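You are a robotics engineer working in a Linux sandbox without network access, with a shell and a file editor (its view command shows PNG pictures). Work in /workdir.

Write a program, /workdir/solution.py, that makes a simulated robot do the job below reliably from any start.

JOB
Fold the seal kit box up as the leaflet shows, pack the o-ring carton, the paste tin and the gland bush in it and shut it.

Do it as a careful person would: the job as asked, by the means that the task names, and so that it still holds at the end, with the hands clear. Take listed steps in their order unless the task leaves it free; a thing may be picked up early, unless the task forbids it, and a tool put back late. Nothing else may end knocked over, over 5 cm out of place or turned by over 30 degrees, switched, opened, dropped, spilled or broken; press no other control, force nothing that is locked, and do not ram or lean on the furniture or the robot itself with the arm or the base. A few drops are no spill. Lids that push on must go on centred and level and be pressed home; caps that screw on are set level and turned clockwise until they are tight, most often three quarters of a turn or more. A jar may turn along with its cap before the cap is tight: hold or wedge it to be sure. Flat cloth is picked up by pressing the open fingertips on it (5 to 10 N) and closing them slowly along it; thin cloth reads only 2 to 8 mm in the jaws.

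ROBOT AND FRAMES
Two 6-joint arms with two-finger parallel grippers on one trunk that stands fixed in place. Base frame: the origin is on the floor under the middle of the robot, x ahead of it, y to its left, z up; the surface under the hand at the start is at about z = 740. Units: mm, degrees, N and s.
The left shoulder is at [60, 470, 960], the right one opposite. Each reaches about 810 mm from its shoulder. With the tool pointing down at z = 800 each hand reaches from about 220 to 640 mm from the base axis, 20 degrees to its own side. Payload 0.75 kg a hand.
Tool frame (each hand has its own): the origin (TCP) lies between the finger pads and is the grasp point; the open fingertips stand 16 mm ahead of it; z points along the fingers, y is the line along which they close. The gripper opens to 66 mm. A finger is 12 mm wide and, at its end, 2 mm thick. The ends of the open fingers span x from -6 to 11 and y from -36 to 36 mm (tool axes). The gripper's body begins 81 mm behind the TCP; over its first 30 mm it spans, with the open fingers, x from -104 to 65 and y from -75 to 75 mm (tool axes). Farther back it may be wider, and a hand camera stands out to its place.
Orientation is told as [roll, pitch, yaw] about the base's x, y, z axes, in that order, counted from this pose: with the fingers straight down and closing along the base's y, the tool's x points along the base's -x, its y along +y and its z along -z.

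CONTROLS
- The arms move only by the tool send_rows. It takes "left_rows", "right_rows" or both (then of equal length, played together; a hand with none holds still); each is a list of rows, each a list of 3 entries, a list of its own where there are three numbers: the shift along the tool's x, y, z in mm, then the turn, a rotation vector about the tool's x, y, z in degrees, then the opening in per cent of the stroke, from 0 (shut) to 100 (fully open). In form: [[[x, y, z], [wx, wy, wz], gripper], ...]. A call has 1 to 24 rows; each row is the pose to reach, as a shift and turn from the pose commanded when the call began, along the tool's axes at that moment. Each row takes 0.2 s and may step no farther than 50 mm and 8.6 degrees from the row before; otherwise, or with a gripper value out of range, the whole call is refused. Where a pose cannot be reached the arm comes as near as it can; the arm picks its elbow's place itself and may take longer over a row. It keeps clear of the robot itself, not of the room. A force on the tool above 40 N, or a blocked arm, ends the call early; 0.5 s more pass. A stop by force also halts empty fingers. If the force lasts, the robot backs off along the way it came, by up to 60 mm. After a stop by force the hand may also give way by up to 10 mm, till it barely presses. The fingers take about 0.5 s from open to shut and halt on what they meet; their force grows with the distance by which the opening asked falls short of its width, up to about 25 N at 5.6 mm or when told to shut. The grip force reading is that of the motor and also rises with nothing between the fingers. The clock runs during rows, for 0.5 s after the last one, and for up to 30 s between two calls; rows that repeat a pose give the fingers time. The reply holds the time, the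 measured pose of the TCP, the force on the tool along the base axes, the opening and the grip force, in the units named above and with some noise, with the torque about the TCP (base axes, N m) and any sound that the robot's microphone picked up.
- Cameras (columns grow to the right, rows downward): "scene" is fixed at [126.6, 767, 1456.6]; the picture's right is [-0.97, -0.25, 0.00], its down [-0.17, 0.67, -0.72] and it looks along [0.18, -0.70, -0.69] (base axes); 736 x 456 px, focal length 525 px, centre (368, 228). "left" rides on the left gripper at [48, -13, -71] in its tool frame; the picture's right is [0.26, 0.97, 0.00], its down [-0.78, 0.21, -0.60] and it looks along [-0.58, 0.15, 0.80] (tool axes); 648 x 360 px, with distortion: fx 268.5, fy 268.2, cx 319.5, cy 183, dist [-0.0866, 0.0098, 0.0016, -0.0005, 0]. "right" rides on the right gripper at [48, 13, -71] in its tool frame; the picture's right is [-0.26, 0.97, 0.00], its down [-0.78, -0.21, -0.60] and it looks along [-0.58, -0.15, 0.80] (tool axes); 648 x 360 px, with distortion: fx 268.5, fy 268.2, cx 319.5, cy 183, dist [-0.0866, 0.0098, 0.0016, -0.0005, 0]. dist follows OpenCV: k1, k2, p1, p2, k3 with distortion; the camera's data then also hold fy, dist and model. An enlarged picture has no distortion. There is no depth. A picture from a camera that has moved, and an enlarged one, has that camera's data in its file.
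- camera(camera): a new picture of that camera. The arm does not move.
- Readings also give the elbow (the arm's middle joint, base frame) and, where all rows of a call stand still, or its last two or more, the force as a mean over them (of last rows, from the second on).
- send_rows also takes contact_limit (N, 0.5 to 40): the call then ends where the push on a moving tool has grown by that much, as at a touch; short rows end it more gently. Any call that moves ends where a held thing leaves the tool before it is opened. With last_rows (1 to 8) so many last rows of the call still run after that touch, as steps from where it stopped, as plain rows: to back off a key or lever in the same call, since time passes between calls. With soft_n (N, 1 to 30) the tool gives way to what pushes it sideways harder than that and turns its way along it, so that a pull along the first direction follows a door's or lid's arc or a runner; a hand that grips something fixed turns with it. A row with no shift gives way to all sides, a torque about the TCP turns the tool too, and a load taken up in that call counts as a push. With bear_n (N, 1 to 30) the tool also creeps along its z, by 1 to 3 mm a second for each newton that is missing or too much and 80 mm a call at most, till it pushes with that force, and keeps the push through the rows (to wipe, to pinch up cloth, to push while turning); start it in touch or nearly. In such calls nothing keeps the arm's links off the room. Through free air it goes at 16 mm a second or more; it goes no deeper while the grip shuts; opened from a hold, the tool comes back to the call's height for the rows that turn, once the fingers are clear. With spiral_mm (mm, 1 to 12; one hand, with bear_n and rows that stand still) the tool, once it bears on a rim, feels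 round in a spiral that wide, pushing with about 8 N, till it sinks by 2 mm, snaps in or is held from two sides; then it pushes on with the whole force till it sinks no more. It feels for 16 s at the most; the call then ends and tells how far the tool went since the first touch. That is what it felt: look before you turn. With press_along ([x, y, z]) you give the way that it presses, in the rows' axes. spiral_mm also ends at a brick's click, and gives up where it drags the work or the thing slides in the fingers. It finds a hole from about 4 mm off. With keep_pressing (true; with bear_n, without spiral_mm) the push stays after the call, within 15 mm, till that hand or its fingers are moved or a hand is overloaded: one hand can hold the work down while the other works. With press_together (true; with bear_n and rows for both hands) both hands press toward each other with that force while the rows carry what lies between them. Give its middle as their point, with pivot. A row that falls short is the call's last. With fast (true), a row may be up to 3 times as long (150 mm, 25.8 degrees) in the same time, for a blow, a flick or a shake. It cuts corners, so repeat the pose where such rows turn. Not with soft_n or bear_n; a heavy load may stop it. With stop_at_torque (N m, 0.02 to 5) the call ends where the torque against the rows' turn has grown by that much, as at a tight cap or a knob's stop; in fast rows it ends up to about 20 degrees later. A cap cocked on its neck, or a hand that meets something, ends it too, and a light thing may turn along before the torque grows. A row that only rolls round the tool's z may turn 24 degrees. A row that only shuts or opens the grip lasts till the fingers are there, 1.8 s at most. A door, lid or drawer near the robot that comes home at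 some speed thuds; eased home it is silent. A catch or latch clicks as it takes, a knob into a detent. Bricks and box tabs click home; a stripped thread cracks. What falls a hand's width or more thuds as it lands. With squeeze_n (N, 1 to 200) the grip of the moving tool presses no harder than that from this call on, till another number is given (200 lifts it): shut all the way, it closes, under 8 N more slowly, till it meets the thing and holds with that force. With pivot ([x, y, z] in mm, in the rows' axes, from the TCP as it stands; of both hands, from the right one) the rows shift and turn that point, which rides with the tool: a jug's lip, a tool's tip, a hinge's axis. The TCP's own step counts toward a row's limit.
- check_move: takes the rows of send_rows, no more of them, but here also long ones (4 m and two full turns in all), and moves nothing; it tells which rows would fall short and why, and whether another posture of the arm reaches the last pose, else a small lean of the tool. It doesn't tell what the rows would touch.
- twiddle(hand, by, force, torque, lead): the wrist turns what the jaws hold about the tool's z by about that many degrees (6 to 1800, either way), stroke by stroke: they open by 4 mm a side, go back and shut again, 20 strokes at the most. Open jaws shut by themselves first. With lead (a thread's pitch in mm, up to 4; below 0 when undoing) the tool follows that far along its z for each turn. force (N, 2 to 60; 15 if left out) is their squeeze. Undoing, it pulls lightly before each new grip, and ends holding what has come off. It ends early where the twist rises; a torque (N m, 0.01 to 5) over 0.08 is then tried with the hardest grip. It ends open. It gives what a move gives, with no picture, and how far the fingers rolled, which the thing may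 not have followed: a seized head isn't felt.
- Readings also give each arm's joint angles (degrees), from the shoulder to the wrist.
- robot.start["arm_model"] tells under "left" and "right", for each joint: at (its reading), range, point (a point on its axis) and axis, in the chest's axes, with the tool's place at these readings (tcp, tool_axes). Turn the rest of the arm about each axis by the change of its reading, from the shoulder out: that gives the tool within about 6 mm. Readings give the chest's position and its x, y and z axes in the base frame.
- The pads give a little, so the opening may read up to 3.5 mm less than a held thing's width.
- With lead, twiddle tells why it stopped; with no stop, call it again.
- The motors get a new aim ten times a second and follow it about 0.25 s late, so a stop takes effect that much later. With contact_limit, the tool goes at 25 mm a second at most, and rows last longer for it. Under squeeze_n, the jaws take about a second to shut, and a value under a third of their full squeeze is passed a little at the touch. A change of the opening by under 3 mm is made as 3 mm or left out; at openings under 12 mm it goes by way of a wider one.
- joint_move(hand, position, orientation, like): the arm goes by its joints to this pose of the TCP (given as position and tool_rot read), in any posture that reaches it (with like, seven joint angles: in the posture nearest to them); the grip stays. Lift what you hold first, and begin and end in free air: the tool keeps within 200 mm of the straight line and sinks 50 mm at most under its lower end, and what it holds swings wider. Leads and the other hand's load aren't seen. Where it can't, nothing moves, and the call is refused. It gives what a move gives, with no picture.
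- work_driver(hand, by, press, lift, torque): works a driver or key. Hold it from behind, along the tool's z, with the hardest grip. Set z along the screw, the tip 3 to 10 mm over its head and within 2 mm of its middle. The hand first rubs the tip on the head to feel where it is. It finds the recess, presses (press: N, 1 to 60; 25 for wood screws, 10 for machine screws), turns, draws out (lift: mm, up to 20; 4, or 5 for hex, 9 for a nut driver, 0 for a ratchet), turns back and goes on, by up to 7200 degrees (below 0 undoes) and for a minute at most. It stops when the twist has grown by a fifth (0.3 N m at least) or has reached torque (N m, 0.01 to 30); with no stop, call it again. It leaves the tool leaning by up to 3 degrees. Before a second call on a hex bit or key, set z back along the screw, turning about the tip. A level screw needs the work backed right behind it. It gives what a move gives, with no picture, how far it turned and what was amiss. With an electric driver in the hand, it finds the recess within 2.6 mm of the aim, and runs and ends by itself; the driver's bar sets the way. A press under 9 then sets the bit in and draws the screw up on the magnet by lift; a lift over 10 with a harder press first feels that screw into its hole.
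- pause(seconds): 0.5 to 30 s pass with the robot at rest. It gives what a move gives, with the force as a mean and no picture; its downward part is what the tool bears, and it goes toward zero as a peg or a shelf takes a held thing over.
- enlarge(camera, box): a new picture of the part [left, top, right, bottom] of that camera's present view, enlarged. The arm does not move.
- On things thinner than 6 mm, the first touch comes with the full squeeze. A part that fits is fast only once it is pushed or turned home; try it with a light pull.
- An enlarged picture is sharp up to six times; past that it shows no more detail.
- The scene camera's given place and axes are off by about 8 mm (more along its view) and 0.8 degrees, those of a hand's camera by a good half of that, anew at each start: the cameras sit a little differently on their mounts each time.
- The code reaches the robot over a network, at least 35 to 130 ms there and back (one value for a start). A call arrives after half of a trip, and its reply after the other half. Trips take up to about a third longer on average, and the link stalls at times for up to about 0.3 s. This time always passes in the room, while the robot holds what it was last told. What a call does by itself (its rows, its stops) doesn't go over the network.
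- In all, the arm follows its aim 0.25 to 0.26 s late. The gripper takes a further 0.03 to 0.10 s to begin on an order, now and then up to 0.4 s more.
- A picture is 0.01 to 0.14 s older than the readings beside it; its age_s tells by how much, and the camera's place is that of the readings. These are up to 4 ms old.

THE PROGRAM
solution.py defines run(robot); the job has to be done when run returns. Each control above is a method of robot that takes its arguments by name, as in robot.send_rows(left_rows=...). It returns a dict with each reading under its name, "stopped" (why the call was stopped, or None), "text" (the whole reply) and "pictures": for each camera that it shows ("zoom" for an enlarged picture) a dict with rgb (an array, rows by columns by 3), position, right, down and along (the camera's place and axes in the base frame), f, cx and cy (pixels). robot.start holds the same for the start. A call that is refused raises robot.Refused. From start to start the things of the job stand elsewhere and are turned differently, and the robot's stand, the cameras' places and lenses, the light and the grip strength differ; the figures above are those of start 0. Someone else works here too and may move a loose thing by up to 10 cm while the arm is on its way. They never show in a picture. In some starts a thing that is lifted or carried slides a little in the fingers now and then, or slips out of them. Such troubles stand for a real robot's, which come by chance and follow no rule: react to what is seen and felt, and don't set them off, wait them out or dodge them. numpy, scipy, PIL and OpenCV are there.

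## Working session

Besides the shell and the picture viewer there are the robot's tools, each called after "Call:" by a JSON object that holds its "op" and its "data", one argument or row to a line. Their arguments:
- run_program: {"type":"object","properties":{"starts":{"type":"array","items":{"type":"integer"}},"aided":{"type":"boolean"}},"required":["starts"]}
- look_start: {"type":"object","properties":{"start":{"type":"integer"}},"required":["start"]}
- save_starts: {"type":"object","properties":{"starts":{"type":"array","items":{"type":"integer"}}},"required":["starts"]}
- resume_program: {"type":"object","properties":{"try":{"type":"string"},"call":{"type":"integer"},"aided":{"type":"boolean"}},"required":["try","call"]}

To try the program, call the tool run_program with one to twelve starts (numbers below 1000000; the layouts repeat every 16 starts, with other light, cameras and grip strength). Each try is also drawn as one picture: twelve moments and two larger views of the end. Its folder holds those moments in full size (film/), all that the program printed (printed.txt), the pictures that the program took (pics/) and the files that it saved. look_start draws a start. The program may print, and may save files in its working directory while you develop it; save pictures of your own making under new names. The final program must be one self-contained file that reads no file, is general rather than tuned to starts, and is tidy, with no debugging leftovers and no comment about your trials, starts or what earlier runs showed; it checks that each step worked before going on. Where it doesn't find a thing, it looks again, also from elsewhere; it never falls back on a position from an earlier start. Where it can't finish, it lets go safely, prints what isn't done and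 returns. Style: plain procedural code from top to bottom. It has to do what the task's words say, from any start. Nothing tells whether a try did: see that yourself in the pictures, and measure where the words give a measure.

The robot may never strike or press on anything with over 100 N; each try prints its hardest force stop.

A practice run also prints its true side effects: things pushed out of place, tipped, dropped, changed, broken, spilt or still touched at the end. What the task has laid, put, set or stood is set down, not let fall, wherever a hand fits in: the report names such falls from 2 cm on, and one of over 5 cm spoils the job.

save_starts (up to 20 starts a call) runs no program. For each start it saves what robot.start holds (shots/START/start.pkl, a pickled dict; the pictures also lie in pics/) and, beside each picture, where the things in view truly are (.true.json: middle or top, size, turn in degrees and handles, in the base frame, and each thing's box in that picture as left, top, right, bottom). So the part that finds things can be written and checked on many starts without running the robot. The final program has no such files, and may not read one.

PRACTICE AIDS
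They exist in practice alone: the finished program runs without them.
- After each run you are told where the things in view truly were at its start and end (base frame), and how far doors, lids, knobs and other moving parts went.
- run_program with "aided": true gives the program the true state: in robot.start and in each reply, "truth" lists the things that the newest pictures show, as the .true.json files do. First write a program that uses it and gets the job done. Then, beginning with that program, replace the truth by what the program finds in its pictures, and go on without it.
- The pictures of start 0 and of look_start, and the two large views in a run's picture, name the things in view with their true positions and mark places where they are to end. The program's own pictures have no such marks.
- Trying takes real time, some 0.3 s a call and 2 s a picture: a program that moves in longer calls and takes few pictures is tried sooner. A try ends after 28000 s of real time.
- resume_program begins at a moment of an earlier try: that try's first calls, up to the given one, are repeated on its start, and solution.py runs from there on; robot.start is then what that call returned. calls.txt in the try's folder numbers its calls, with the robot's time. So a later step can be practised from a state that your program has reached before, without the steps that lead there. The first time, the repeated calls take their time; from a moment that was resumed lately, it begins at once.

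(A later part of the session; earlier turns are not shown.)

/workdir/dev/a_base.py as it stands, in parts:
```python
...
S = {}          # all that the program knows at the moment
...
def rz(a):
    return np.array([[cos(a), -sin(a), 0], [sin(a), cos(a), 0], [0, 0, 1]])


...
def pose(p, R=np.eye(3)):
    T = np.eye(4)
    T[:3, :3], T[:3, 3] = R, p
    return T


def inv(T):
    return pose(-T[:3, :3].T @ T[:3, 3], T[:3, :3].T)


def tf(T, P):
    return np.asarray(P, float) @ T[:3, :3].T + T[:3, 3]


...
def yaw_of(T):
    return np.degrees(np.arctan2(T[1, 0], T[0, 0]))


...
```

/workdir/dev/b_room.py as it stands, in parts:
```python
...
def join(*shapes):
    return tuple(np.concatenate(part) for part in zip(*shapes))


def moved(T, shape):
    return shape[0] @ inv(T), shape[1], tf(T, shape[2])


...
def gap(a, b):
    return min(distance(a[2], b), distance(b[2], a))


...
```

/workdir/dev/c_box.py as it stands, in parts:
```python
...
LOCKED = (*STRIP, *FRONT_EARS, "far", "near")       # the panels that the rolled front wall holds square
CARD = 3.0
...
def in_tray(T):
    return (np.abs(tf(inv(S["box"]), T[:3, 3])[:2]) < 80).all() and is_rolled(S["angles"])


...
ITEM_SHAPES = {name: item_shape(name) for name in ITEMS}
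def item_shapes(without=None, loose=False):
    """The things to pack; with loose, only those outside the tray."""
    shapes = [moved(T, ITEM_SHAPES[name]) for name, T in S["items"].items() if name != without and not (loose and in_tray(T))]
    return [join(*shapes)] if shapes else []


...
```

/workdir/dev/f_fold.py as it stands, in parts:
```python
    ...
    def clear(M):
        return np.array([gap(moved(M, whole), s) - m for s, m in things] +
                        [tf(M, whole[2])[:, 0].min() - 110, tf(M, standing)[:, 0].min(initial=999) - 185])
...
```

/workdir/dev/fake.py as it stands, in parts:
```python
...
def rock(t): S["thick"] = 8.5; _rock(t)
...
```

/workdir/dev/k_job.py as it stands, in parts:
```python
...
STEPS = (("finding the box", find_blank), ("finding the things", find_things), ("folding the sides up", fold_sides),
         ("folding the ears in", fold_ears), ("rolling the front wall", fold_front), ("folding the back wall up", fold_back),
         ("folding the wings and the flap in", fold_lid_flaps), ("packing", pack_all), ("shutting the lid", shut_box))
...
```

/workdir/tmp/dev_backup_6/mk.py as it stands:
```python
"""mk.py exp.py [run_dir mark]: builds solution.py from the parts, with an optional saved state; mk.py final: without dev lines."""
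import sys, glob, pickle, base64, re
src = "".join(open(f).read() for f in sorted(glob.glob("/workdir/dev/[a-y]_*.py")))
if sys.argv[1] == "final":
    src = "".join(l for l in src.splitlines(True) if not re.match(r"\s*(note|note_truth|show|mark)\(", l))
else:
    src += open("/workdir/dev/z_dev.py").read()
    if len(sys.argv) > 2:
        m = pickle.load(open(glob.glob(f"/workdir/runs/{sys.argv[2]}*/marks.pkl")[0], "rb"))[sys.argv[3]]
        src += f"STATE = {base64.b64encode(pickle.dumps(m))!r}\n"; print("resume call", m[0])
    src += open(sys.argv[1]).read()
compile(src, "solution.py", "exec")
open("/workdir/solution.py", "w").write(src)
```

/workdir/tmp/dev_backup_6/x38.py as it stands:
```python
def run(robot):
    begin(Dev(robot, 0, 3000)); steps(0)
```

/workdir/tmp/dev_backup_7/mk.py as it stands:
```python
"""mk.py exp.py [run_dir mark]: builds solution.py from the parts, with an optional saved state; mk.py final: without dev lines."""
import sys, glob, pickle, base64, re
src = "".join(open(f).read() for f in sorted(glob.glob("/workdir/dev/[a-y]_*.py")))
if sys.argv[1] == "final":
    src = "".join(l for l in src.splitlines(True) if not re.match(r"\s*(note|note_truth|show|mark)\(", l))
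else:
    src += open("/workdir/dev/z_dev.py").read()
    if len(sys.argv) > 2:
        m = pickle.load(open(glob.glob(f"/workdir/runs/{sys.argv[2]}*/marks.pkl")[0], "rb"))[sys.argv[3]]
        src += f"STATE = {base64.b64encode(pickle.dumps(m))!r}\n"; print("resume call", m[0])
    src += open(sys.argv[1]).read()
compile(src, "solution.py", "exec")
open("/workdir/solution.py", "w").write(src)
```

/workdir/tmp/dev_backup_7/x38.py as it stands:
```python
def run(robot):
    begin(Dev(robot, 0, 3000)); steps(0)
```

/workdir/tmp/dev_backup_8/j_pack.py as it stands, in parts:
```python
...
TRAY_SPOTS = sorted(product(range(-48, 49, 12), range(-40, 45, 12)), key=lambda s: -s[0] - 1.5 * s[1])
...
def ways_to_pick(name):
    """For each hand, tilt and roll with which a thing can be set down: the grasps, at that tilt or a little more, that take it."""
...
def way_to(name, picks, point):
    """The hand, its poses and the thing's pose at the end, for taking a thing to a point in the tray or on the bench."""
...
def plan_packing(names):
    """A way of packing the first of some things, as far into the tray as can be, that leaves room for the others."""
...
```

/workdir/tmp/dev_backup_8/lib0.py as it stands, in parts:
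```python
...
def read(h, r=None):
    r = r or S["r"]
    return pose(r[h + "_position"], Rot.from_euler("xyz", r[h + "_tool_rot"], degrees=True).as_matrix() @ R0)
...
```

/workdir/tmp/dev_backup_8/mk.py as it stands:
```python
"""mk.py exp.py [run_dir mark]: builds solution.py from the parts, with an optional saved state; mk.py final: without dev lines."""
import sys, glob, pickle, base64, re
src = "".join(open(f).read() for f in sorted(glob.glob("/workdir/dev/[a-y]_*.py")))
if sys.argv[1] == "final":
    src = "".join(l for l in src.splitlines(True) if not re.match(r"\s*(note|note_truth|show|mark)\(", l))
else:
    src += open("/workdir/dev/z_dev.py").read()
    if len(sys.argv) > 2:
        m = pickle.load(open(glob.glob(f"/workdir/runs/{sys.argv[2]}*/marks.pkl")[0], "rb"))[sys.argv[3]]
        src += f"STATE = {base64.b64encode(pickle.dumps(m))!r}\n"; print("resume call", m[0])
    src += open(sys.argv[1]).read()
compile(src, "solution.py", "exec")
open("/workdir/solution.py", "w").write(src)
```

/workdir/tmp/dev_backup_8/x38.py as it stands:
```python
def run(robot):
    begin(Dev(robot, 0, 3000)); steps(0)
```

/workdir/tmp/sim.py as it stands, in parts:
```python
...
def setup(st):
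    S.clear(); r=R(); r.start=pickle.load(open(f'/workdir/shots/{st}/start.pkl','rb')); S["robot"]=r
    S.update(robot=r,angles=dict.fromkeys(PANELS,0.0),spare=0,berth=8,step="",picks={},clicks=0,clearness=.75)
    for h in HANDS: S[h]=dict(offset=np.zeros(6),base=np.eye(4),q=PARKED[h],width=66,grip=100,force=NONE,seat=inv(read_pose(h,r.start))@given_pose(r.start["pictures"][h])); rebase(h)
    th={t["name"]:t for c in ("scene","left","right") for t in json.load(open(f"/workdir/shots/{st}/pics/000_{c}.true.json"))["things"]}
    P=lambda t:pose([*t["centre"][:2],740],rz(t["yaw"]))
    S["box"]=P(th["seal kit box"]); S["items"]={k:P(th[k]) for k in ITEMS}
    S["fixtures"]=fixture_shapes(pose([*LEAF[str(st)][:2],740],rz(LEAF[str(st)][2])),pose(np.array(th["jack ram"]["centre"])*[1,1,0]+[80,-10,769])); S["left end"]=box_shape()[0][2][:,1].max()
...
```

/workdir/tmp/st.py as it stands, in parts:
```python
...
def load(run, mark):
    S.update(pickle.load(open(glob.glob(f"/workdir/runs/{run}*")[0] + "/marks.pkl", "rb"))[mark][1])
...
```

View /workdir/runs/082_start1005/film.png

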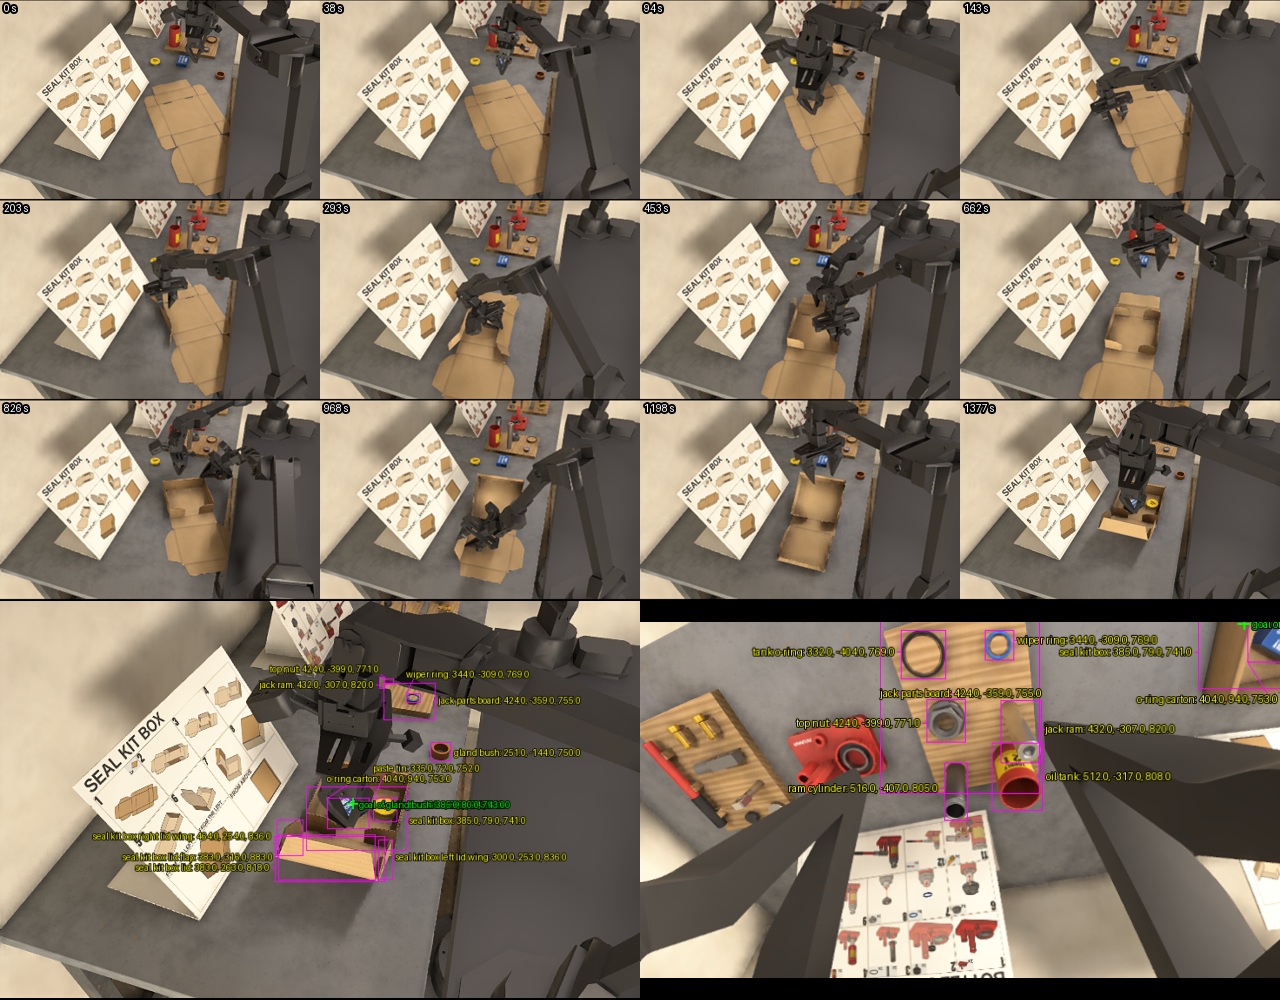

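```bash
cd /workdir; ls runs/082_start1005 runs/082_start1005/film; ls runs/082_start1005/pics | tail -12; tail -5 runs/082_start1005/calls.txt | cut -c1-200; for r in runs/082_*; do echo $r $(grep -c -i click $r/calls.txt) $(grep -i -c "force" $r/calls.txt); done; cat tmp/sim.py
```

```text
runs/082_start1005:
calls.txt
film
film.png
pics
printed.txt
solution.py

runs/082_start1005/film:
00_0s.png
01_38s.png
02_94s.png
03_143s.png
04_203s.png
05_293s.png
06_453s.png
07_662s.png
08_826s.png
09_968s.png
10_1198s.png
11_1377s.png
619_right.json
619_right.png
622_zoom.json
622_zoom.png
624_zoom.json
624_zoom.png
627_right.json
627_right.png
629_right.json
629_right.png
631_right.json
631_right.png
569 1368.3 s send_rows
570 1368.4 s camera
571 1371.4 s send_rows
572 1371.5 s camera
573 1376.9 s send_rows
runs/082_start1000 0 0
runs/082_start1001 0 0
runs/082_start1002 0 0
runs/082_start1003 0 0
runs/082_start1004 0 0
runs/082_start1005 0 0
runs/082_start1006 0 0
runs/082_start1007 0 0
runs/082_start1008 0 0
runs/082_start1009 0 0
runs/082_start1010 0 0
runs/082_start1011 0 0
"""Planning only: runs the job on a layout with ideal arms and an ideal box."""
exec(open('/workdir/tmp/st.py').read())
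import json, time
LEAF=json.load(open("/workdir/tmp/leaf.json"))
def nothing(*a,**k): pass
mark=show=snap=nothing; tr=lambda:""; _p=print; print=nothing; LOG=[]
def note(*a):
    if a[0]=="drag to": LOG.append(f"[{S['step']}>{a[1].astype(int).tolist()},{a[2]}{' FLAT' if a[4]=='floor' else ''}]")
    if a[0]=="aside": LOG.append(f"[aside {a[1]} {a[2].astype(int).tolist()}]")
def follow(targets,resume,**k):
    for h in targets:
        S[h]["q"]=S[h]["aim"]; S[h]["width"]=max(S.get("thick",2),S[h]["grip"]*.66)
        if joint_room(h,S[h]["q"])<-4: LOG.append(f"!JOINT{h[0]}:{S['step']}")
    return True
take_readings=nothing
class R:
    def pause(s,seconds): pass
def view_box(h,ways,key,whole=False,_v=view_box):
    v=_v(h,ways,key,whole)
    if not v: LOG.append(f"!NOVIEW{h[0]}{len(ways)}:{key}")
    return v
def with_slopes(v): return v
def note_truth(key): pass
def track(views,key,box,a):
    a=dict(a)
    if key=="inner" and a["front"]<10: a.update(inner=19,top=1)
    elif key in FLAPS and a[key]<16: a[key]=22
    return 1,0.8,box,a
def find_item(name): return True
take_picture=nothing
def seek(name,*a,**k): S["thick"]=ITEMS[name][1]*(S["angles"]["lid"]<50); return S["items"][name],float(S["angles"]["lid"]<50)
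_seat=seat
def seat(*a):
    S["fake"]=S.get("fake",0)+1; S["clicks"]+=2; S["thick"]=8.5; _seat(*a)
    if S["fake"]==1: S["angles"].update(front=52,top=41,inner=48)
_lg=let_go
def let_go(*a): S["thick"]=2; _lg(*a)
for f in ("edge_stroke","overfold","fold_ear","raise_front","roll_front","roll_again","press_ridge","rock","pack","shut_lid"):
    def wrap(g,f=f):
        def w(*a): S["thick"]=8.5 if f=="rock" else 2; S["step"]=f[:6]+(":"+"".join(x[0] for x in a[0].split()) if a and isinstance(a[0],str) else ""); return g(*a)
        return w
    globals()[f]=wrap(globals()[f])
def setup(st):
    S.clear(); r=R(); r.start=pickle.load(open(f'/workdir/shots/{st}/start.pkl','rb')); S["robot"]=r
    S.update(robot=r,angles=dict.fromkeys(PANELS,0.0),spare=0,berth=8,step="",picks={},clicks=0,clearness=.75)
    for h in HANDS: S[h]=dict(offset=np.zeros(6),base=np.eye(4),q=PARKED[h],width=66,grip=100,force=NONE,seat=inv(read_pose(h,r.start))@given_pose(r.start["pictures"][h])); rebase(h)
    th={t["name"]:t for c in ("scene","left","right") for t in json.load(open(f"/workdir/shots/{st}/pics/000_{c}.true.json"))["things"]}
    P=lambda t:pose([*t["centre"][:2],740],rz(t["yaw"]))
    S["box"]=P(th["seal kit box"]); S["items"]={k:P(th[k]) for k in ITEMS}
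    S["fixtures"]=fixture_shapes(pose([*LEAF[str(st)][:2],740],rz(LEAF[str(st)][2])),pose(np.array(th["jack ram"]["centre"])*[1,1,0]+[80,-10,769])); S["left end"]=box_shape()[0][2][:,1].max()
if __name__=="__main__":
  for st in map(int,sys.argv[1:]):
    setup(st); LOG.clear(); t=time.time()
    try:
        for _,step in STEPS[2:]: step()
        res="ok"
    except Failed as e:
        res=f"FAIL {S['step']} {e} at {footing()[:2,3]} {yaw_of(footing()):.0f}"; pickle.dump({k:v for k,v in S.items() if k!="robot"},open(f"/workdir/tmp/fail{st}.pkl","wb"))
    _p(st,res,f"{time.time()-t:.0f}s"," ".join(LOG),flush=True)
```

```bash
cd /workdir; cat tmp/st.py; cat > tmp/q20.py <<'EOF'
src=open("/workdir/tmp/sim.py").read().split('if __name__')[0]; exec(src)
setup(13); print=_p
print({k:(T[:2,3],round(yaw_of(T))) for k,T in S["items"].items()})
S["box"]=pose([385,79,740],rz(1)); S["angles"].update(dict.fromkeys(LOCKED,89.7)); S["angles"].update({"back":37,"far wing":93,"near wing":87,"flap":76,"far back ear":89,"near back ear":89})
S["items"]["o-ring carton"]=pose([404,94,743],rz(-119)); S["items"]["paste tin"]=pose([335,72,743])
picks=ways_to_pick("gland bush"); print({k:len(v) for k,v in picks.items()})
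for spot in TRAY_SPOTS:
    p=tf(S["box"],[*spot,CARD]); body=moved(pose(p),ITEM_SHAPES["gland bush"]); g=min(gap(body,s) for s in item_shapes("gland bush"))
    if g>0: print(spot,round(g,1),bool(way_to("gland bush",picks,p)))
print(plan_packing(["gland bush"]) is not None)
EOF
timeout 300 python3 tmp/q20.py; ls runs/082_start1005/pics | tail -30 | grep png | tr '\n' ' '
```

```text
import sys, pickle, glob
exec("".join(open(f).read() for f in sorted(glob.glob("/workdir/dev/[a-y]_*.py"))))
np.set_printoptions(precision=1, suppress=True, linewidth=200)
note = print
S["berth"] = 8
def load(run, mark):
    S.update(pickle.load(open(glob.glob(f"/workdir/runs/{run}*")[0] + "/marks.pkl", "rb"))[mark][1])
def parked():
    for h in HANDS:
        spot = np.array([300, -260 * SIDE[h], 1010]); S[h]["aim"] = ik(h, tip_at(spot, lean(homeward(h, spot), 15)))
def why(h, T, width, things):
    q = ik(h, T)
    if q is None: return "reach"
    hand = hand_shape(width); arm = arm_shape(h, q, hand)
    return f"j{joint_room(h, q):.0f} r{room(h, q, hand):.0f} " + ",".join(f"{gap(arm, s) - m:.0f}" for s, m in things)
def views(run, tag=None):
    """Saved views of a run, with the state of that moment."""
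    out = []
    for f in sorted(glob.glob(f"/workdir/runs/{run}/view_*.pkl")):
        r = pickle.load(open(f, "rb"))
        if tag is None or r["tag"] == tag: out.append(r)
    return out
def revive(r, state=True):
    if state: S.update(pickle.loads(pickle.dumps(r["state"])))
    for h in HANDS: S[h].setdefault("base", np.eye(4))
    h = r["hand"]; S[h]["width"] = r["width"]; S[h]["q"] = r["q"]
    pic = {k: v for k, v in r.items() if k not in ("png", "state", "truth")}; pic["rgb"] = cv2.imdecode(r["png"], 1)
    return as_view(h, pic)
def dots(im, px, col=(0, 0, 255), r=1):
    for p in np.clip(px, -99, 2999): cv2.circle(im, (int(round(p[0])), int(round(p[1]))), r, col, -1)
def sheet(ims, cols, path="/workdir/tmp/a.png", size=None):
    ims = [cv2.resize(i, size or (ims[0].shape[1], ims[0].shape[0]), interpolation=cv2.INTER_AREA) for i in ims]
    ims += [ims[0] * 0] * (-len(ims) % cols)
    cv2.imwrite(path, np.vstack([np.hstack(ims[i:i + cols]) for i in range(0, len(ims), cols)])[..., ::-1])
{'o-ring carton': (array([ 440., -203.]), 92), 'paste tin': (array([ 565., -158.]), 178), 'gland bush': (array([ 251., -144.]), -137)}
{('right', 0, 0): 6, ('right', 0, 180): 6, ('right', 12, 0): 4, ('right', 12, 180): 4, ('right', 24, 0): 4, ('right', 24, 180): 3, ('right', 36, 0): 2, ('right', 36, 180): 1, ('left', 0, 0): 0, ('left', 0, 180): 0, ('left', 12, 0): 1, ('left', 12, 180): 1, ('left', 24, 0): 2, ('left', 24, 180): 2, ('left', 36, 0): 1, ('left', 36, 180): 1}
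(-24, 44) 6.1 False
(-36, 44) 8.9 False
(-24, 32) 0.1 False
(-48, 44) 8.6 False
(48, -28) 0.2 False
(48, -40) 6.2 False
(0, -40) 0.9 False
(-12, -40) 6.9 False
(-24, -40) 1.0 False
False
587_right.png 599_zoom.png 601_zoom.png 604_right.png 606_right.png 610_zoom.png 612_zoom.png 615_right.png 617_right.png 619_right.png 622_zoom.png 624_zoom.png 627_right.png 629_right.png 631_right.png 
```

```bash
cd /workdir; python3 dev/mk.py dev/x38.py; cat > tmp/endpics.py <<'EOF'
import sys, glob, cv2, numpy as np
ims=[]
for r in sorted(glob.glob(f"/workdir/runs/{sys.argv[1]}_*")):
    f=sorted(glob.glob(r+"/film/*.png"))[-1]; im=cv2.imread(f)
    hsv=cv2.cvtColor(im,cv2.COLOR_BGR2HSV); 
    im=cv2.resize(im[90:370,260:600],(408,336)); cv2.putText(im,r.split("start")[1],(5,22),0,0.8,(0,0,255),2); ims.append(im)
ims+=[ims[0]*0]*(-len(ims)%4)
cv2.imwrite("/workdir/tmp/a.png",np.vstack([np.hstack(ims[i:i+4]) for i in range(0,len(ims),4)]))
EOF
python3 tmp/endpics.py 082
```

```text
(no output)
```

View /workdir/tmp/a.png

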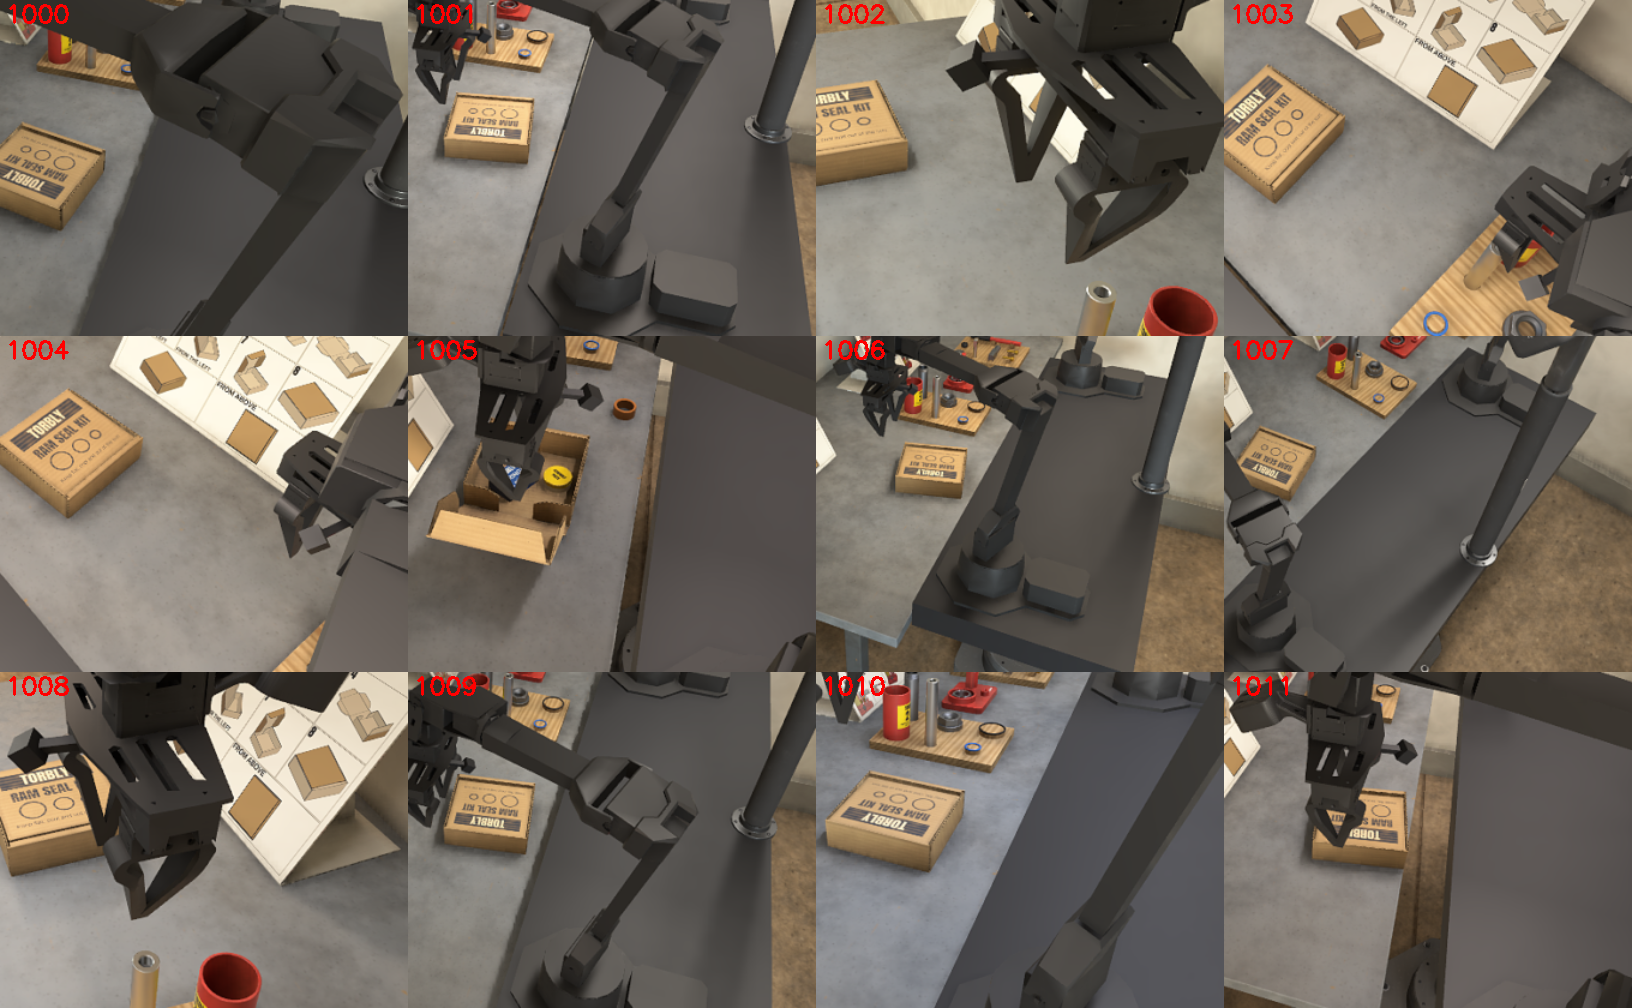

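Call:
{"op": "run_program", "data": {
  "starts": [1005,1009],
  "aided": true
}}

```text
start 1005: the program ran to its end; ended at 1487 s after 611 calls; force stops 0; side effects: none; picture: runs/083_start1005/film.png
truly, at the start (base frame, mm): seal kit box middle [353.0, 116.0, 741.0], turned 35.0 degrees; o-ring carton middle [440.0, -203.0, 750.0], turned 92.0 degrees; seal kit box inside top [352.0, 118.0, 743.0], turned 35.0 degrees; paste tin middle [565.0, -158.0, 749.0], turned 178.0 degrees; gland bush middle [251.0, -144.0, 750.0], turned -137.0 degrees; jack ram middle [432.0, -307.0, 820.0], turned -90.0 degrees; seal kit box left front ear middle [323.0, -36.0, 741.0], turned to -0.0 degrees (shut 90.0, open 0.0); wiper ring middle [344.0, -309.0, 769.0], turned -90.0 degrees; seal kit box left side middle [261.0, 52.0, 741.0], turned to 0.0 degrees (shut 90.0, open 0.0); seal kit box back wall middle [292.0, 204.0, 741.0], turned to -0.0 degrees (shut 90.0, open 0.0); seal kit box inner wall middle [448.0, -18.0, 741.0], turned to -0.0 degrees (shut 90.0, open 0.0); seal kit box front wall middle [415.0, 29.0, 741.0], turned to -0.0 degrees (shut 90.0, open 0.0); oil tank middle [512.0, -317.0, 808.0], turned -90.0 degrees; seal kit box wall top middle [431.0, 5.0, 741.0], turned to -0.0 degrees (shut 90.0, open 0.0); seal kit box right side middle [445.0, 181.0, 741.0], turned to -0.0 degrees (shut 90.0, open 0.0); seal kit box left back ear middle [200.0, 140.0, 741.0], turned to 0.0 degrees (shut 90.0, open 0.0)
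truly, at the end (base frame, mm): seal kit box middle [384.0, 71.0, 741.0], turned 0.0 degrees; seal kit box inside top [384.0, 73.0, 743.0], turned 0.0 degrees; jack ram middle [432.0, -307.0, 820.0], turned -90.0 degrees; tank o-ring middle [332.0, -404.0, 769.0], turned -90.0 degrees; wiper ring middle [344.0, -309.0, 769.0], turned -90.0 degrees; top nut middle [424.0, -399.0, 771.0], turned -90.0 degrees; oil tank middle [512.0, -317.0, 808.0], turned -90.0 degrees; ram cylinder middle [516.0, -407.0, 805.0], turned -90.0 degrees; jack parts board middle [424.0, -359.0, 755.0], turned -90.0 degrees; seal kit box left back ear middle [327.0, 150.0, 767.0], turned to 89.5 degrees (shut 90.0, open 0.0); seal kit box back wall middle [385.0, 154.0, 767.0], turned to 87.7 degrees (shut 90.0, open 0.0); jack base middle [439.0, -590.0, 788.0], turned -90.0 degrees; seal kit box lid middle [384.0, 78.0, 790.0], turned to 94.5 degrees (shut 90.0, open 0.0); seal kit box left lid wing middle [303.0, 77.0, 770.0], turned to 92.1 degrees (shut 90.0, open 0.0); seal kit box left side middle [298.0, 72.0, 767.0], turned to 89.8 degrees (shut 90.0, open 0.0); seal kit box right lid wing middle [465.0, 75.0, 770.0], turned to 92.7 degrees (shut 90.0, open 0.0)
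truly, parts that move: seal kit box left front ear turns from 90 (shut) to 0 (open) degrees: -0 at the start, -33.1 to 147.7 on the way, 89.6 at the end; seal kit box left side turns from 90 (shut) to 0 (open) degrees: 0 at the start, 0 to 149.6 on the way, 89.8 at the end; seal kit box back wall turns from 90 (shut) to 0 (open) degrees: -0 at the start, -0.8 to 91 on the way, 87.7 at the end; seal kit box inner wall turns from 90 (shut) to 0 (open) degrees: -0 at the start, -0 to 109.7 on the way, 96.2 at the end; seal kit box front wall turns from 90 (shut) to 0 (open) degrees: -0 at the start, -2.2 to 90.6 on the way, 89.5 at the end; seal kit box wall top turns from 90 (shut) to 0 (open) degrees: -0 at the start, -1 to 97.5 on the way, 82.9 at the end; seal kit box right side turns from 90 (shut) to 0 (open) degrees: -0 at the start, -0 to 151.2 on the way, 89.7 at the end; seal kit box left back ear turns from 90 (shut) to 0 (open) degrees: 0 at the start, -33.5 to 148.4 on the way, 89.5 at the end
DONE

start 1009: the program ran to its end; ended at 1800 s after 758 calls; force stops 1, the hardest at 40 N; side effects: none; picture: runs/083_start1009/film.png
truly, at the start (base frame, mm): seal kit box middle [305.0, 217.0, 741.0], turned 31.0 degrees; o-ring carton middle [258.0, -134.0, 750.0], turned -31.0 degrees; seal kit box inside top [304.0, 218.0, 743.0], turned 31.0 degrees; paste tin middle [469.0, -13.0, 749.0], turned -44.0 degrees; gland bush middle [492.0, -104.0, 750.0], turned -167.0 degrees; seal kit box leaflet middle [659.0, 292.0, 873.0], turned -93.0 degrees; seal kit box right side middle [402.0, 274.0, 741.0], turned to -0.0 degrees (shut 90.0, open 0.0); seal kit box right back ear middle [347.0, 366.0, 741.0], turned to 0.0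 degrees (shut 90.0, open 0.0); jack ram middle [382.0, -257.0, 820.0], turned -90.0 degrees; seal kit box inner wall middle [389.0, 75.0, 741.0], turned to -0.0 degrees (shut 90.0, open 0.0); seal kit box right front ear middle [456.0, 181.0, 741.0], turned to -0.0 degrees (shut 90.0, open 0.0); seal kit box left front ear middle [263.0, 68.0, 741.0], turned to -0.0 degrees (shut 90.0, open 0.0); seal kit box wall top middle [374.0, 100.0, 741.0], turned to -0.0 degrees (shut 90.0, open 0.0); oil tank middle [462.0, -267.0, 808.0], turned -90.0 degrees; wiper ring middle [294.0, -259.0, 769.0], turned -90.0 degrees; seal kit box front wall middle [359.0, 125.0, 741.0], turned to -0.0 degrees (shut 90.0, open 0.0)
truly, at the end (base frame, mm): seal kit box inside top [340.0, 80.0, 743.0], turned 8.0 degrees; jack ram middle [382.0, -257.0, 820.0], turned -90.0 degrees; ram cylinder middle [466.0, -357.0, 805.0], turned -90.0 degrees; top nut middle [374.0, -349.0, 771.0], turned -90.0 degrees; oil tank middle [462.0, -267.0, 808.0], turned -90.0 degrees; tank o-ring middle [282.0, -354.0, 769.0], turned -90.0 degrees; wiper ring middle [294.0, -259.0, 769.0], turned -90.0 degrees; jack parts board middle [374.0, -309.0, 755.0], turned -90.0 degrees; seal kit box back wall middle [329.0, 161.0, 767.0], turned to 87.6 degrees (shut 90.0, open 0.0); jack base middle [389.0, -540.0, 788.0], turned -90.0 degrees; seal kit box left back ear middle [272.0, 148.0, 767.0], turned to 89.5 degrees (shut 90.0, open 0.0); seal kit box lid middle [339.0, 86.0, 790.0], turned to 94.5 degrees (shut 90.0, open 0.0); seal kit box leaflet middle [659.0, 292.0, 873.0], turned -93.0 degrees; seal kit box right lid wing middle [420.0, 95.0, 770.0], turned to 91.2 degrees (shut 90.0, open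 0.0); seal kit box right side middle [426.0, 91.0, 767.0], turned to 89.7 degrees (shut 90.0, open 0.0); seal kit box left lid wing middle [258.0, 72.0, 770.0], turned to 90.2 degrees (shut 90.0, open 0.0)
truly, parts that move: seal kit box right side turns from 90 (shut) to 0 (open) degrees: -0 at the start, -0 to 151.2 on the way, 89.7 at the end; seal kit box right back ear turns from 90 (shut) to 0 (open) degrees: 0 at the start, -39.1 to 148.3 on the way, 89.5 at the end; seal kit box inner wall turns from 90 (shut) to 0 (open) degrees: -0 at the start, -0 to 110.4 on the way, 89.2 at the end; seal kit box right front ear turns from 90 (shut) to 0 (open) degrees: -0 at the start, -38.7 to 147.9 on the way, 89.6 at the end; seal kit box left front ear turns from 90 (shut) to 0 (open) degrees: -0 at the start, -30.9 to 147.7 on the way, 89.6 at the end; seal kit box wall top turns from 90 (shut) to 0 (open) degrees: -0 at the start, -0.4 to 97.6 on the way, 90 at the end; seal kit box front wall turns from 90 (shut) to 0 (open) degrees: -0 at the start, -3.5 to 90.6 on the way, 89.4 at the end; seal kit box right lid wing turns from 90 (shut) to 0 (open) degrees: 0 at the start, 0 to 157.3 on the way, 91.2 at the end
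DONE
```

```bash
cd /workdir; grep -nE "caught|stroke:|drag to|Trouble|^look [0-9]+ far|stopped|catch" runs/083_start1009/notes.txt | head -40 | cut -c1-190; echo; grep -nE "^item|^over|grasp|carried|drag to" runs/083_start1005/notes.txt | tail -20 | cut -c1-150; grep -n "stopped" runs/083_start1009/notes.txt | grep -v "left the tool" | cut -c1-200
```

```text
1:catch up left False 17.7 2.5
2:catch up left False 95.7 36.3
12:caught 52.0 of 54.5 slant -2.8 skated False  box [307.0, 218.0, 741.0] 31.0 t0 [ 2.1  0.5 -1.2]
13:far left (1, 0) stroke: width 37.2 False  box [306.0, 218.0, 741.0] 31.0 t0
15:caught 54.1 of 54.5 slant -2.8 skated False  box [307.0, 218.0, 741.0] 31.0 t0 [ 1.1  1.1 -1.2]
16:far left (1, 0) stroke: width 37.6 False  box [305.0, 218.0, 741.0] 32.0 t0
19:look 1 far call 75 t None clear 0.86 box [303.8 217.6 740. ] 31.8 tilt -0.0  || OFF 0.4 0.3 0.5 
20:caught 48.6 of 54.5 slant -2.8 skated False  box [306.0, 218.0, 741.0] 32.0 t0 [ 1.9  1.6 -1.5]
21:far left (1, 0) stroke: width 37.9 False  box [305.0, 218.0, 741.0] 33.0 t0
23:caught 50.9 of 54.5 slant -2.8 skated False  box [306.0, 219.0, 741.0] 33.0 t0 [ 1.8 -0.6 -1.4]
24:far left (1, 0) stroke: width 37.4 False  box [306.0, 219.0, 741.0] 33.0 t0
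27:look 2 far call 92 t None clear 0.87 box [304.5 218.5 740. ] 32.9 tilt -0.0  || OFF 0.6 -0.1 0.5 
28:caught 51.0 of 54.5 slant -2.8 skated False  box [307.0, 220.0, 741.0] 33.0 t0 [ 1.7  2.  -1.4]
29:far left (1, 0) stroke: width 37.2 False  box [307.0, 220.0, 741.0] 33.0 t0
31:caught 52.0 of 54.5 slant -2.8 skated False  box [308.0, 220.0, 741.0] 34.0 t0 [ 2.3  2.4 -1.4]
32:far left (1, 0) stroke: width 37.9 False  box [307.0, 220.0, 741.0] 34.0 t0
35:look 3 far call 108 t None clear 0.86 box [306.4 219.1 740. ] 34.3 tilt -0.0  || OFF 0.7 -0.3 0.5 
36:caught 50.5 of 54.5 slant -2.8 skated False  box [309.0, 221.0, 741.0] 34.0 t0 [ 2.1  1.9 -1.4]
37:far left (1, 0) stroke: width 39.8 False  box [308.0, 220.0, 741.0] 35.0 t0
39:caught 52.2 of 54.5 slant -2.8 skated False  box [310.0, 220.0, 741.0] 35.0 t0 [ 1.8  2.5 -1.4]
40:far left (1, 0) stroke: width 38.2 False  box [310.0, 219.0, 741.0] 35.0 t0
43:look 4 far call 124 t None clear 0.87 box [308.8 218.5 740. ] 35.2 tilt -0.0  || OFF 0.6 0.1 0.5 
44:caught 51.0 of 54.5 slant -2.8 skated False  box [312.0, 220.0, 741.0] 35.0 t0 [ 1.7  1.9 -1.3]
45:far left (1, 0) stroke: width 38.1 False  box [312.0, 220.0, 741.0] 36.0 t0
47:caught 53.2 of 54.5 slant -2.8 skated False  box [313.0, 221.0, 741.0] 36.0 t0 [ 2.2  2.5 -1.4]
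48:far left (1, 0) stroke: width 37.6 False  box [312.0, 220.0, 741.0] 36.0 t0
51:look 5 far call 140 t None clear 0.87 box [311.4 219.8 740. ] 36.4 tilt -0.0  || OFF 0.5 -0.0 0.6 
52:caught 52.0 of 54.5 slant -2.8 skated False far=0.6 box [314.0, 221.0, 741.0] 37.0 t0 [ 1.   1.7 -1.4]
53:far left (1, 0) stroke: width 39.8 False far=1.6 box [314.0, 221.0, 741.0] 37.0 t0
55:caught 52.6 of 54.5 slant -2.8 skated False far=1.9 box [316.0, 221.0, 741.0] 37.0 t0 [ 2.1  2.5 -1.5]
56:far left (1, 0) stroke: width 39.1 False far=1.9 box [314.0, 220.0, 741.0] 38.0 t0
59:look 6 far call 156 t None clear 0.87 box [314.  217.7 740. ] 37.4 tilt -0.0 far=2 || OFF 0.8 -0.1 0.6 
60:caught 48.8 of 54.5 slant -2.8 skated False far=2.2 box [319.0, 220.0, 741.0] 38.0 t0 [ 5.2 -0.1 -1.5]
61:far left (1, 0) stroke: width 48.0 True far=49.0 box [318.0, 220.0, 741.0] 38.0 t0
64:look 7 far call 167 t None clear 0.87 box [316.1 217.6 740. ] 37.9 tilt -0.0 far=23 || OFF 0.5 0.1 0.6 
79:look 8 far call 199 t None clear 0.81 box [317.8 217.2 740. ] 38.3 tilt -0.0 far=88 farF=-18 farB=-19 || OFF -0.6 0.0 0.5 
81:drag to [395. 220.] 3 by far left
84:look 9 far call 209 t None clear 0.81 box [397.4 216.6 740. ] 3.6 tilt -0.0 far=88 farF=-19 farB=-19 || OFF -0.1 0.5 0.6 
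85:caught 53.7 of 54.5 slant -2.8 skated False nearB=0.6 nearF=0.8 near=1.0 farB=-18.1 farF=-17.9 far=88.8 box [397.0, 218.0, 741.0] 4.0 t0 [ 2.  -1.8 -1.4]
86:near left (1, 0) stroke: width 47.7 True nearB=0.6 nearF=0.8 near=48.4 farB=-18.1 farF=-17.8 far=88.8 box [398.0, 217.0, 741.0] 4.0 t0

31:drag to [395. 200.] 3 by far left
56:drag to [370. 210.] 5 by far left
92:drag to [360.  60.] 20 by far left
129:drag to [390.  70.] 3 by far left
202:item o-ring carton 0 [ 439.6 -208.4] 0.7079047
203:over o-ring carton [ 0.4 -1. ] 0.73333335
204:grasp o-ring carton 49.0
205:carried 49.0 True
208:item o-ring carton 0 [412.9  85.7] 0.73731923
210:item paste tin 0 [ 565.8 -166.2] 0.72228163
211:over paste tin [0. 0.] 0.75
212:grasp paste tin 46.6
213:carried 46.6 True
216:item paste tin 0 [337.5  74. ] 0.38448453
218:item gland bush 0 [ 252.4 -146.8] 0.6292093
219:over gland bush [ 0.  -1.6] 0.6742139
220:grasp gland bush 40.4
221:carried 40.4 True
224:item gland bush 0 [387.4  26.5] 0.5845822
222:stopped: stopped in row 1 (left hand): the force on the tool passed its limit at 40 N (the readings are from after the stop); the commanded pose is now the measured one
```

```bash
cd /workdir; cat > tmp/q21.py <<'EOF'
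import glob, re, collections
rows=[]
for r in sorted(glob.glob("/workdir/runs/0[78]*")):
    if int(r.split("/")[-1][:3])<74: continue
    try: L=open(r+"/notes.txt").read().split("\n")
    except: continue
    seq=collections.OrderedDict()
    for i,l in enumerate(L):
        m=re.match(r"caught ([\d.]+) of ([\d.]+) slant (\S+) skated (\w+).*\[\s*(\S+)\s+(\S+)\s+(\S+?)\s*\]$",l)
        if not m: continue
        nx=next((x for x in L[i+1:i+3] if "stroke: width" in x),None)
        if nx:
            m2=re.match(r"(.*) (left|right) \((.*)\) stroke: width ([\d.]+) (\w+)",nx); key=m2[1]
            seq.setdefault(key,[]).append((m2[5]=="True",float(m[2])-float(m[1]),float(m[3]),float(m[5]),m2[2][0],m2[3]))
        else: seq.setdefault("slid",[]).append((False,float(m[2])-float(m[1]),float(m[3]),float(m[5]),"",""))
    for k,v in seq.items(): rows.append((r.split("/")[-1],k,v))
c=collections.Counter((k,len(v)) for _,k,v in rows); print(sorted(c.items()))
for r,k,v in rows:
    if len(v)>=3 or k=="slid": print(r,k," ".join(f"{'+' if a else '-'}{b:.0f}/{s}/{e:.0f}{h}{ho[:2]}" for a,b,s,e,h,ho in v))
import numpy as np
for key in ("far","near"):
  A=np.array([x[:4] for _,k,v in rows if k==key for x in v],float)
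  for lo,hi in((-9,1),(1,3),(3,6),(6,13)):
    s=A[(A[:,1]>=lo)&(A[:,1]<hi)]; print(key,"slid",lo,hi,len(s),s[:,0].mean().round(2) if len(s) else "")
EOF
python3 tmp/q21.py
```

```text
[(('far', 1), 1), (('far', 2), 9), (('far', 3), 7), (('far', 4), 5), (('far', 5), 1), (('far', 6), 1), (('far', 12), 1), (('far', 13), 1), (('far wing', 2), 17), (('far wing', 3), 5), (('far wing', 4), 2), (('far wing', 6), 1), (('far wing', 10), 1), (('flap', 1), 19), (('flap', 2), 5), (('flap', 3), 1), (('inner', 2), 18), (('inner', 3), 8), (('near', 1), 22), (('near', 2), 4), (('near wing', 1), 16), (('near wing', 2), 9), (('near wing', 3), 1), (('near wing', 4), 1), (('slid', 1), 1)]
075_start112 far -0/-2.8/0l1, --1/-2.8/2l1, -1/-2.8/1l1, +5/-2.8/-0l1,
075_start112 inner -3/-2.8/2l-1 -1/-2.8/3l-1 -9/-2.8/3l-1
075_start112 far wing --2/-2.8/0l1, --1/-2.8/2l1, --0/-2.8/-0l1, +5/-2.8/-2l1,
075_start113 far -1/-2.8/4l1, -0/-2.8/1l1, +0/-2.8/2l1,
075_start122 far --0/-2.8/1l1, --0/-2.8/3l1, --0/-2.8/1l1, +1/-2.8/1l1,
075_start122 inner -4/-2.8/1l-1 -3/-2.8/2l-1 -7/-2.8/1l-1
075_start122 far wing -1/-2.8/2l1, --3/-2.8/1l1, +6/-2.8/2l1,
075_start122 near wing -5/-2.8/4l1, -4/-2.8/3l1, -3/-2.8/2l1, +4/-2.8/2l1,
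075_start130 far -0/-2.8/-0l1, -1/-2.8/-1l1, +2/-2.8/1l1,
075_start130 inner -1/-2.8/3l-1 -2/-2.8/4l-1 -5/-2.8/2l-1
075_start135 far --1/-2.8/2l1, --0/-2.8/1l1, +0/-2.8/2l1, +3/-2.8/0l1,
075_start136 far --1/-2.8/1l1, -0/-2.8/3l1, --0/-2.8/2l1, +3/-2.8/-1l1,
075_start136 far wing -0/-2.8/1l1, -2/-2.8/0l1, -0/-2.8/1l1, -7/-2.8/-1l1, --3/-2.3/-1l1, +2/-2.3/-1l1,
075_start136 flap -2/-2.8/-0l1, +1/-2.8/-0l1, +5/-2.8/-1l1,
075_start139 far --2/-2.8/2l1, --0/-2.8/2l1, +0/-2.8/3l1,
075_start143 far -1/-2.8/2l1, -2/-2.8/-0l1, +4/-2.8/2l1,
081_start144 far -1/-2.8/0l1, -1/-2.8/-0l1, -2/-2.8/1l1, -1/-2.8/-0l1, -0/-2.8/-1l1, +5/-2.8/-0l1,
081_start144 inner -4/-2.8/1l-1 -2/-2.8/2l-1 -4/-2.8/2l-1
081_start145 far -0/-2.8/1l1, -0/-2.8/1l1, -1/-2.8/2l1, -2/-2.8/0l1, +1/-2.8/0l1,
081_start148 inner -3/-2.8/2l-1 -2/-2.8/3l-1 -6/-2.8/2l-1
081_start150 far wing --2/-2.8/0l1, --4/-2.8/0l1, +2/-2.8/-1l1,
081_start151 far --0/-2.8/1l1, -1/-2.8/0l1, -2/-2.8/2l1, -6/-2.8/2l1, -0/-2.8/1l1, -9/-2.8/2l1, --1/-2.3/-0l1, --2/-2.3/-1l1, --1/-2.3/-0l1, -1/-2.3/-0l1, --2/-2.3/-0l1, +-0/-2.3/0l1,
081_start151 inner -2/-2.8/2l-1 +0/-2.8/2l-1 -3/-2.8/0l-1
081_start152 far -0/-2.8/0l1, --1/-2.8/-0l1, +0/-2.8/1l1,
081_start152 far wing --1/-2.8/-0l1, --0/-2.8/-0l1, +-1/-2.8/-0l1,
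081_start154 far -2/-2.8/1l1, -1/-2.8/2l1, +1/-2.8/1l1,
081_start154 far wing --1/-2.8/2l1, --2/-2.8/2l1, +6/-2.8/4l1,
081_start154 near wing -7/-2.8/4l1, -5/-2.3/2l1, +2/-2.3/2l1,
081_start155 far -1/-2.8/2l1, --0/-2.8/1l1, -2/-2.8/2l1, +6/-2.8/3l1,
081_start155 inner -0/-2.8/0l-1 -1/-2.8/2l-1 -10/-2.8/3l-1
081_start155 far wing -0/-2.8/-0l1, -2/-2.8/-1l1, -5/-2.8/1l1, +7/-2.8/0l1,
081_start159 far -2/-2.8/2l1, -6/-2.8/2l1, +6/-2.3/-0l1,
081_start159 inner -3/-2.8/2l-1 -3/-2.8/1l-1 -10/-2.8/1l-1
081_start159 far wing -11/-2.8/0l1, -7/-2.3/-6l1, -7/-1.7999999999999998/0l1, -10/-1.2999999999999998/-2l1, -8/-0.7999999999999998/-2l1, -10/-1.0999999999999999/0l1, -6/-0.5999999999999999/-5l1, -14/-0.5999999999999999/1l1, -8/0.40000000000000013/-3l1, +7/0.9000000000000001/-1l1,
081_start159 slid -12/-0.2999999999999998/-5
083_start1009 far -2/-2.8/2l1, -0/-2.8/1l1, -6/-2.8/2l1, -4/-2.8/2l1, -4/-2.8/2l1, -2/-2.8/2l1, -4/-2.8/2l1, -2/-2.8/2l1, -4/-2.8/2l1, -1/-2.8/2l1, -2/-2.8/1l1, -2/-2.8/2l1, +6/-2.8/5l1,
083_start1009 far wing --0/-2.8/1l1, --0/-2.8/2l1, +3/-2.8/1l1,
far slid -9 1 45 0.22
far slid 1 3 34 0.24
far slid 3 6 15 0.6
far slid 6 13 2 0.0
near slid -9 1 5 0.8
near slid 1 3 16 0.88
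near slid 3 6 8 0.88
near slid 6 13 1 1.0
```

```bash
cd /workdir; nproc; cat > tmp/simpack.py <<'EOF'
"""simpack.py seed layouts...: the job from the state before packing, with errors of placing."""
src=open("/workdir/tmp/sim.py").read().split('if __name__')[0]; exec(src)
import os
seed=int(sys.argv[1]); _mi=move_item
def move_item(name,h,poses,end):
    _mi(name,h,poses,end)
    if in_tray(end):
        S["items"][name]=pose(end[:3,3]+np.r_[rng.normal(0,2.2,2),0],rz(yaw_of(end)+rng.normal(0,2)))
        LOG.append(f"{name[0]}{h[0]}{tf(inv(S['box']),end[:3,3])[:2].round().astype(int).tolist()}"+(f"{yaw_of(end)-yaw_of(S['box']):.0f}" if name[0]=="o" else ""))
for st in map(int,sys.argv[2:]):
    f=f"/workdir/tmp/prepack{st}.pkl"; setup(st)
    if not os.path.exists(f):
        for _,step in STEPS[2:7]: step()
        rock((0,)); pickle.dump({k:v for k,v in S.items() if k!="robot"},open(f,"wb"))
    S.update(pickle.load(open(f,"rb"))); LOG.clear(); t=time.time(); rng=np.random.default_rng(seed*100+st)
    S["box"]=pose(S["box"][:3,3]+np.r_[rng.normal(0,5,2),0],rz(yaw_of(S["box"])+rng.normal(0,2)))
    try:
        for _,step in STEPS[7:]: step()
        res="ok"
    except Failed as e: res=f"FAIL {S['step']}"
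    _p(seed,st,res,f"{time.time()-t:.0f}s"," ".join(LOG),flush=True)
EOF
export OMP_NUM_THREADS=1; time (seq 0 15 | timeout 560 xargs -P $(nproc) -I{} python3 tmp/simpack.py 1 {} | sort -k2 -n | cut -c1-170)
```

```text
2
1 0 ok 2s or[24, 20]-120 pr[-48, 8] gr[-12, -40]
1 1 ok 8s [pack:oc>[350, 75],20] or[24, 20]-135 pr[-48, 20] gr[-24, -28]
1 2 ok 3s or[-24, -16]-105 pr[36, 32] gl[36, -28]
1 3 ok 4s or[36, -4]-180 pr[-36, -4] gr[-24, 44]
1 4 ok 2s or[24, 20]-120 pr[-48, -4] [pack:gb>[350, 55],8] gr[0, -40]
1 5 ok 6s [pack:oc>[350, 55],8] or[-36, 20]-180 pr[48, 20] gr[24, -28]
1 6 ok 2s or[24, 20]-120 pl[-48, 20] gr[-24, -28]
1 7 FAIL pack:pt 27s [aside o-ring carton [260, -210]] [pack:oc>[335, 55],8] or[0, 20]-105 [aside paste tin [290, -160]] [aside gland bush [290, -235]]
1 8 ok 3s or[24, -16]-105 pr[-48, -4] gr[-24, 44]
1 9 ok 60s [aside paste tin [320, -160]] [pack:oc>[350, 55],8] or[36, 8]-180 [aside gland bush [410, -160]] pr[-36, 20] gr[-24, -28]
1 10 ok 6s or[36, -4]-180 pr[-36, -4] [pack:gb>[350, 55],8] gr[24, 44]
1 11 ok 2s ol[36, 20]-180 pr[-36, 20] gl[24, -40]
1 12 ok 2s or[24, 20]-120 pr[-48, -4] gl[0, -40]
1 13 ok 2s or[24, 20]-120 pr[-48, -4] gl[0, -40]
1 14 ok 4s [pack:oc>[350, 75],8] or[24, 20]-120 pr[-36, 20] gl[-12, -28]
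1 15 ok 2s or[24, 20]-120 pr[-48, 8] gr[0, -40]
real	7m0.731s
user	6m59.906s
sys	0m0.662s
```

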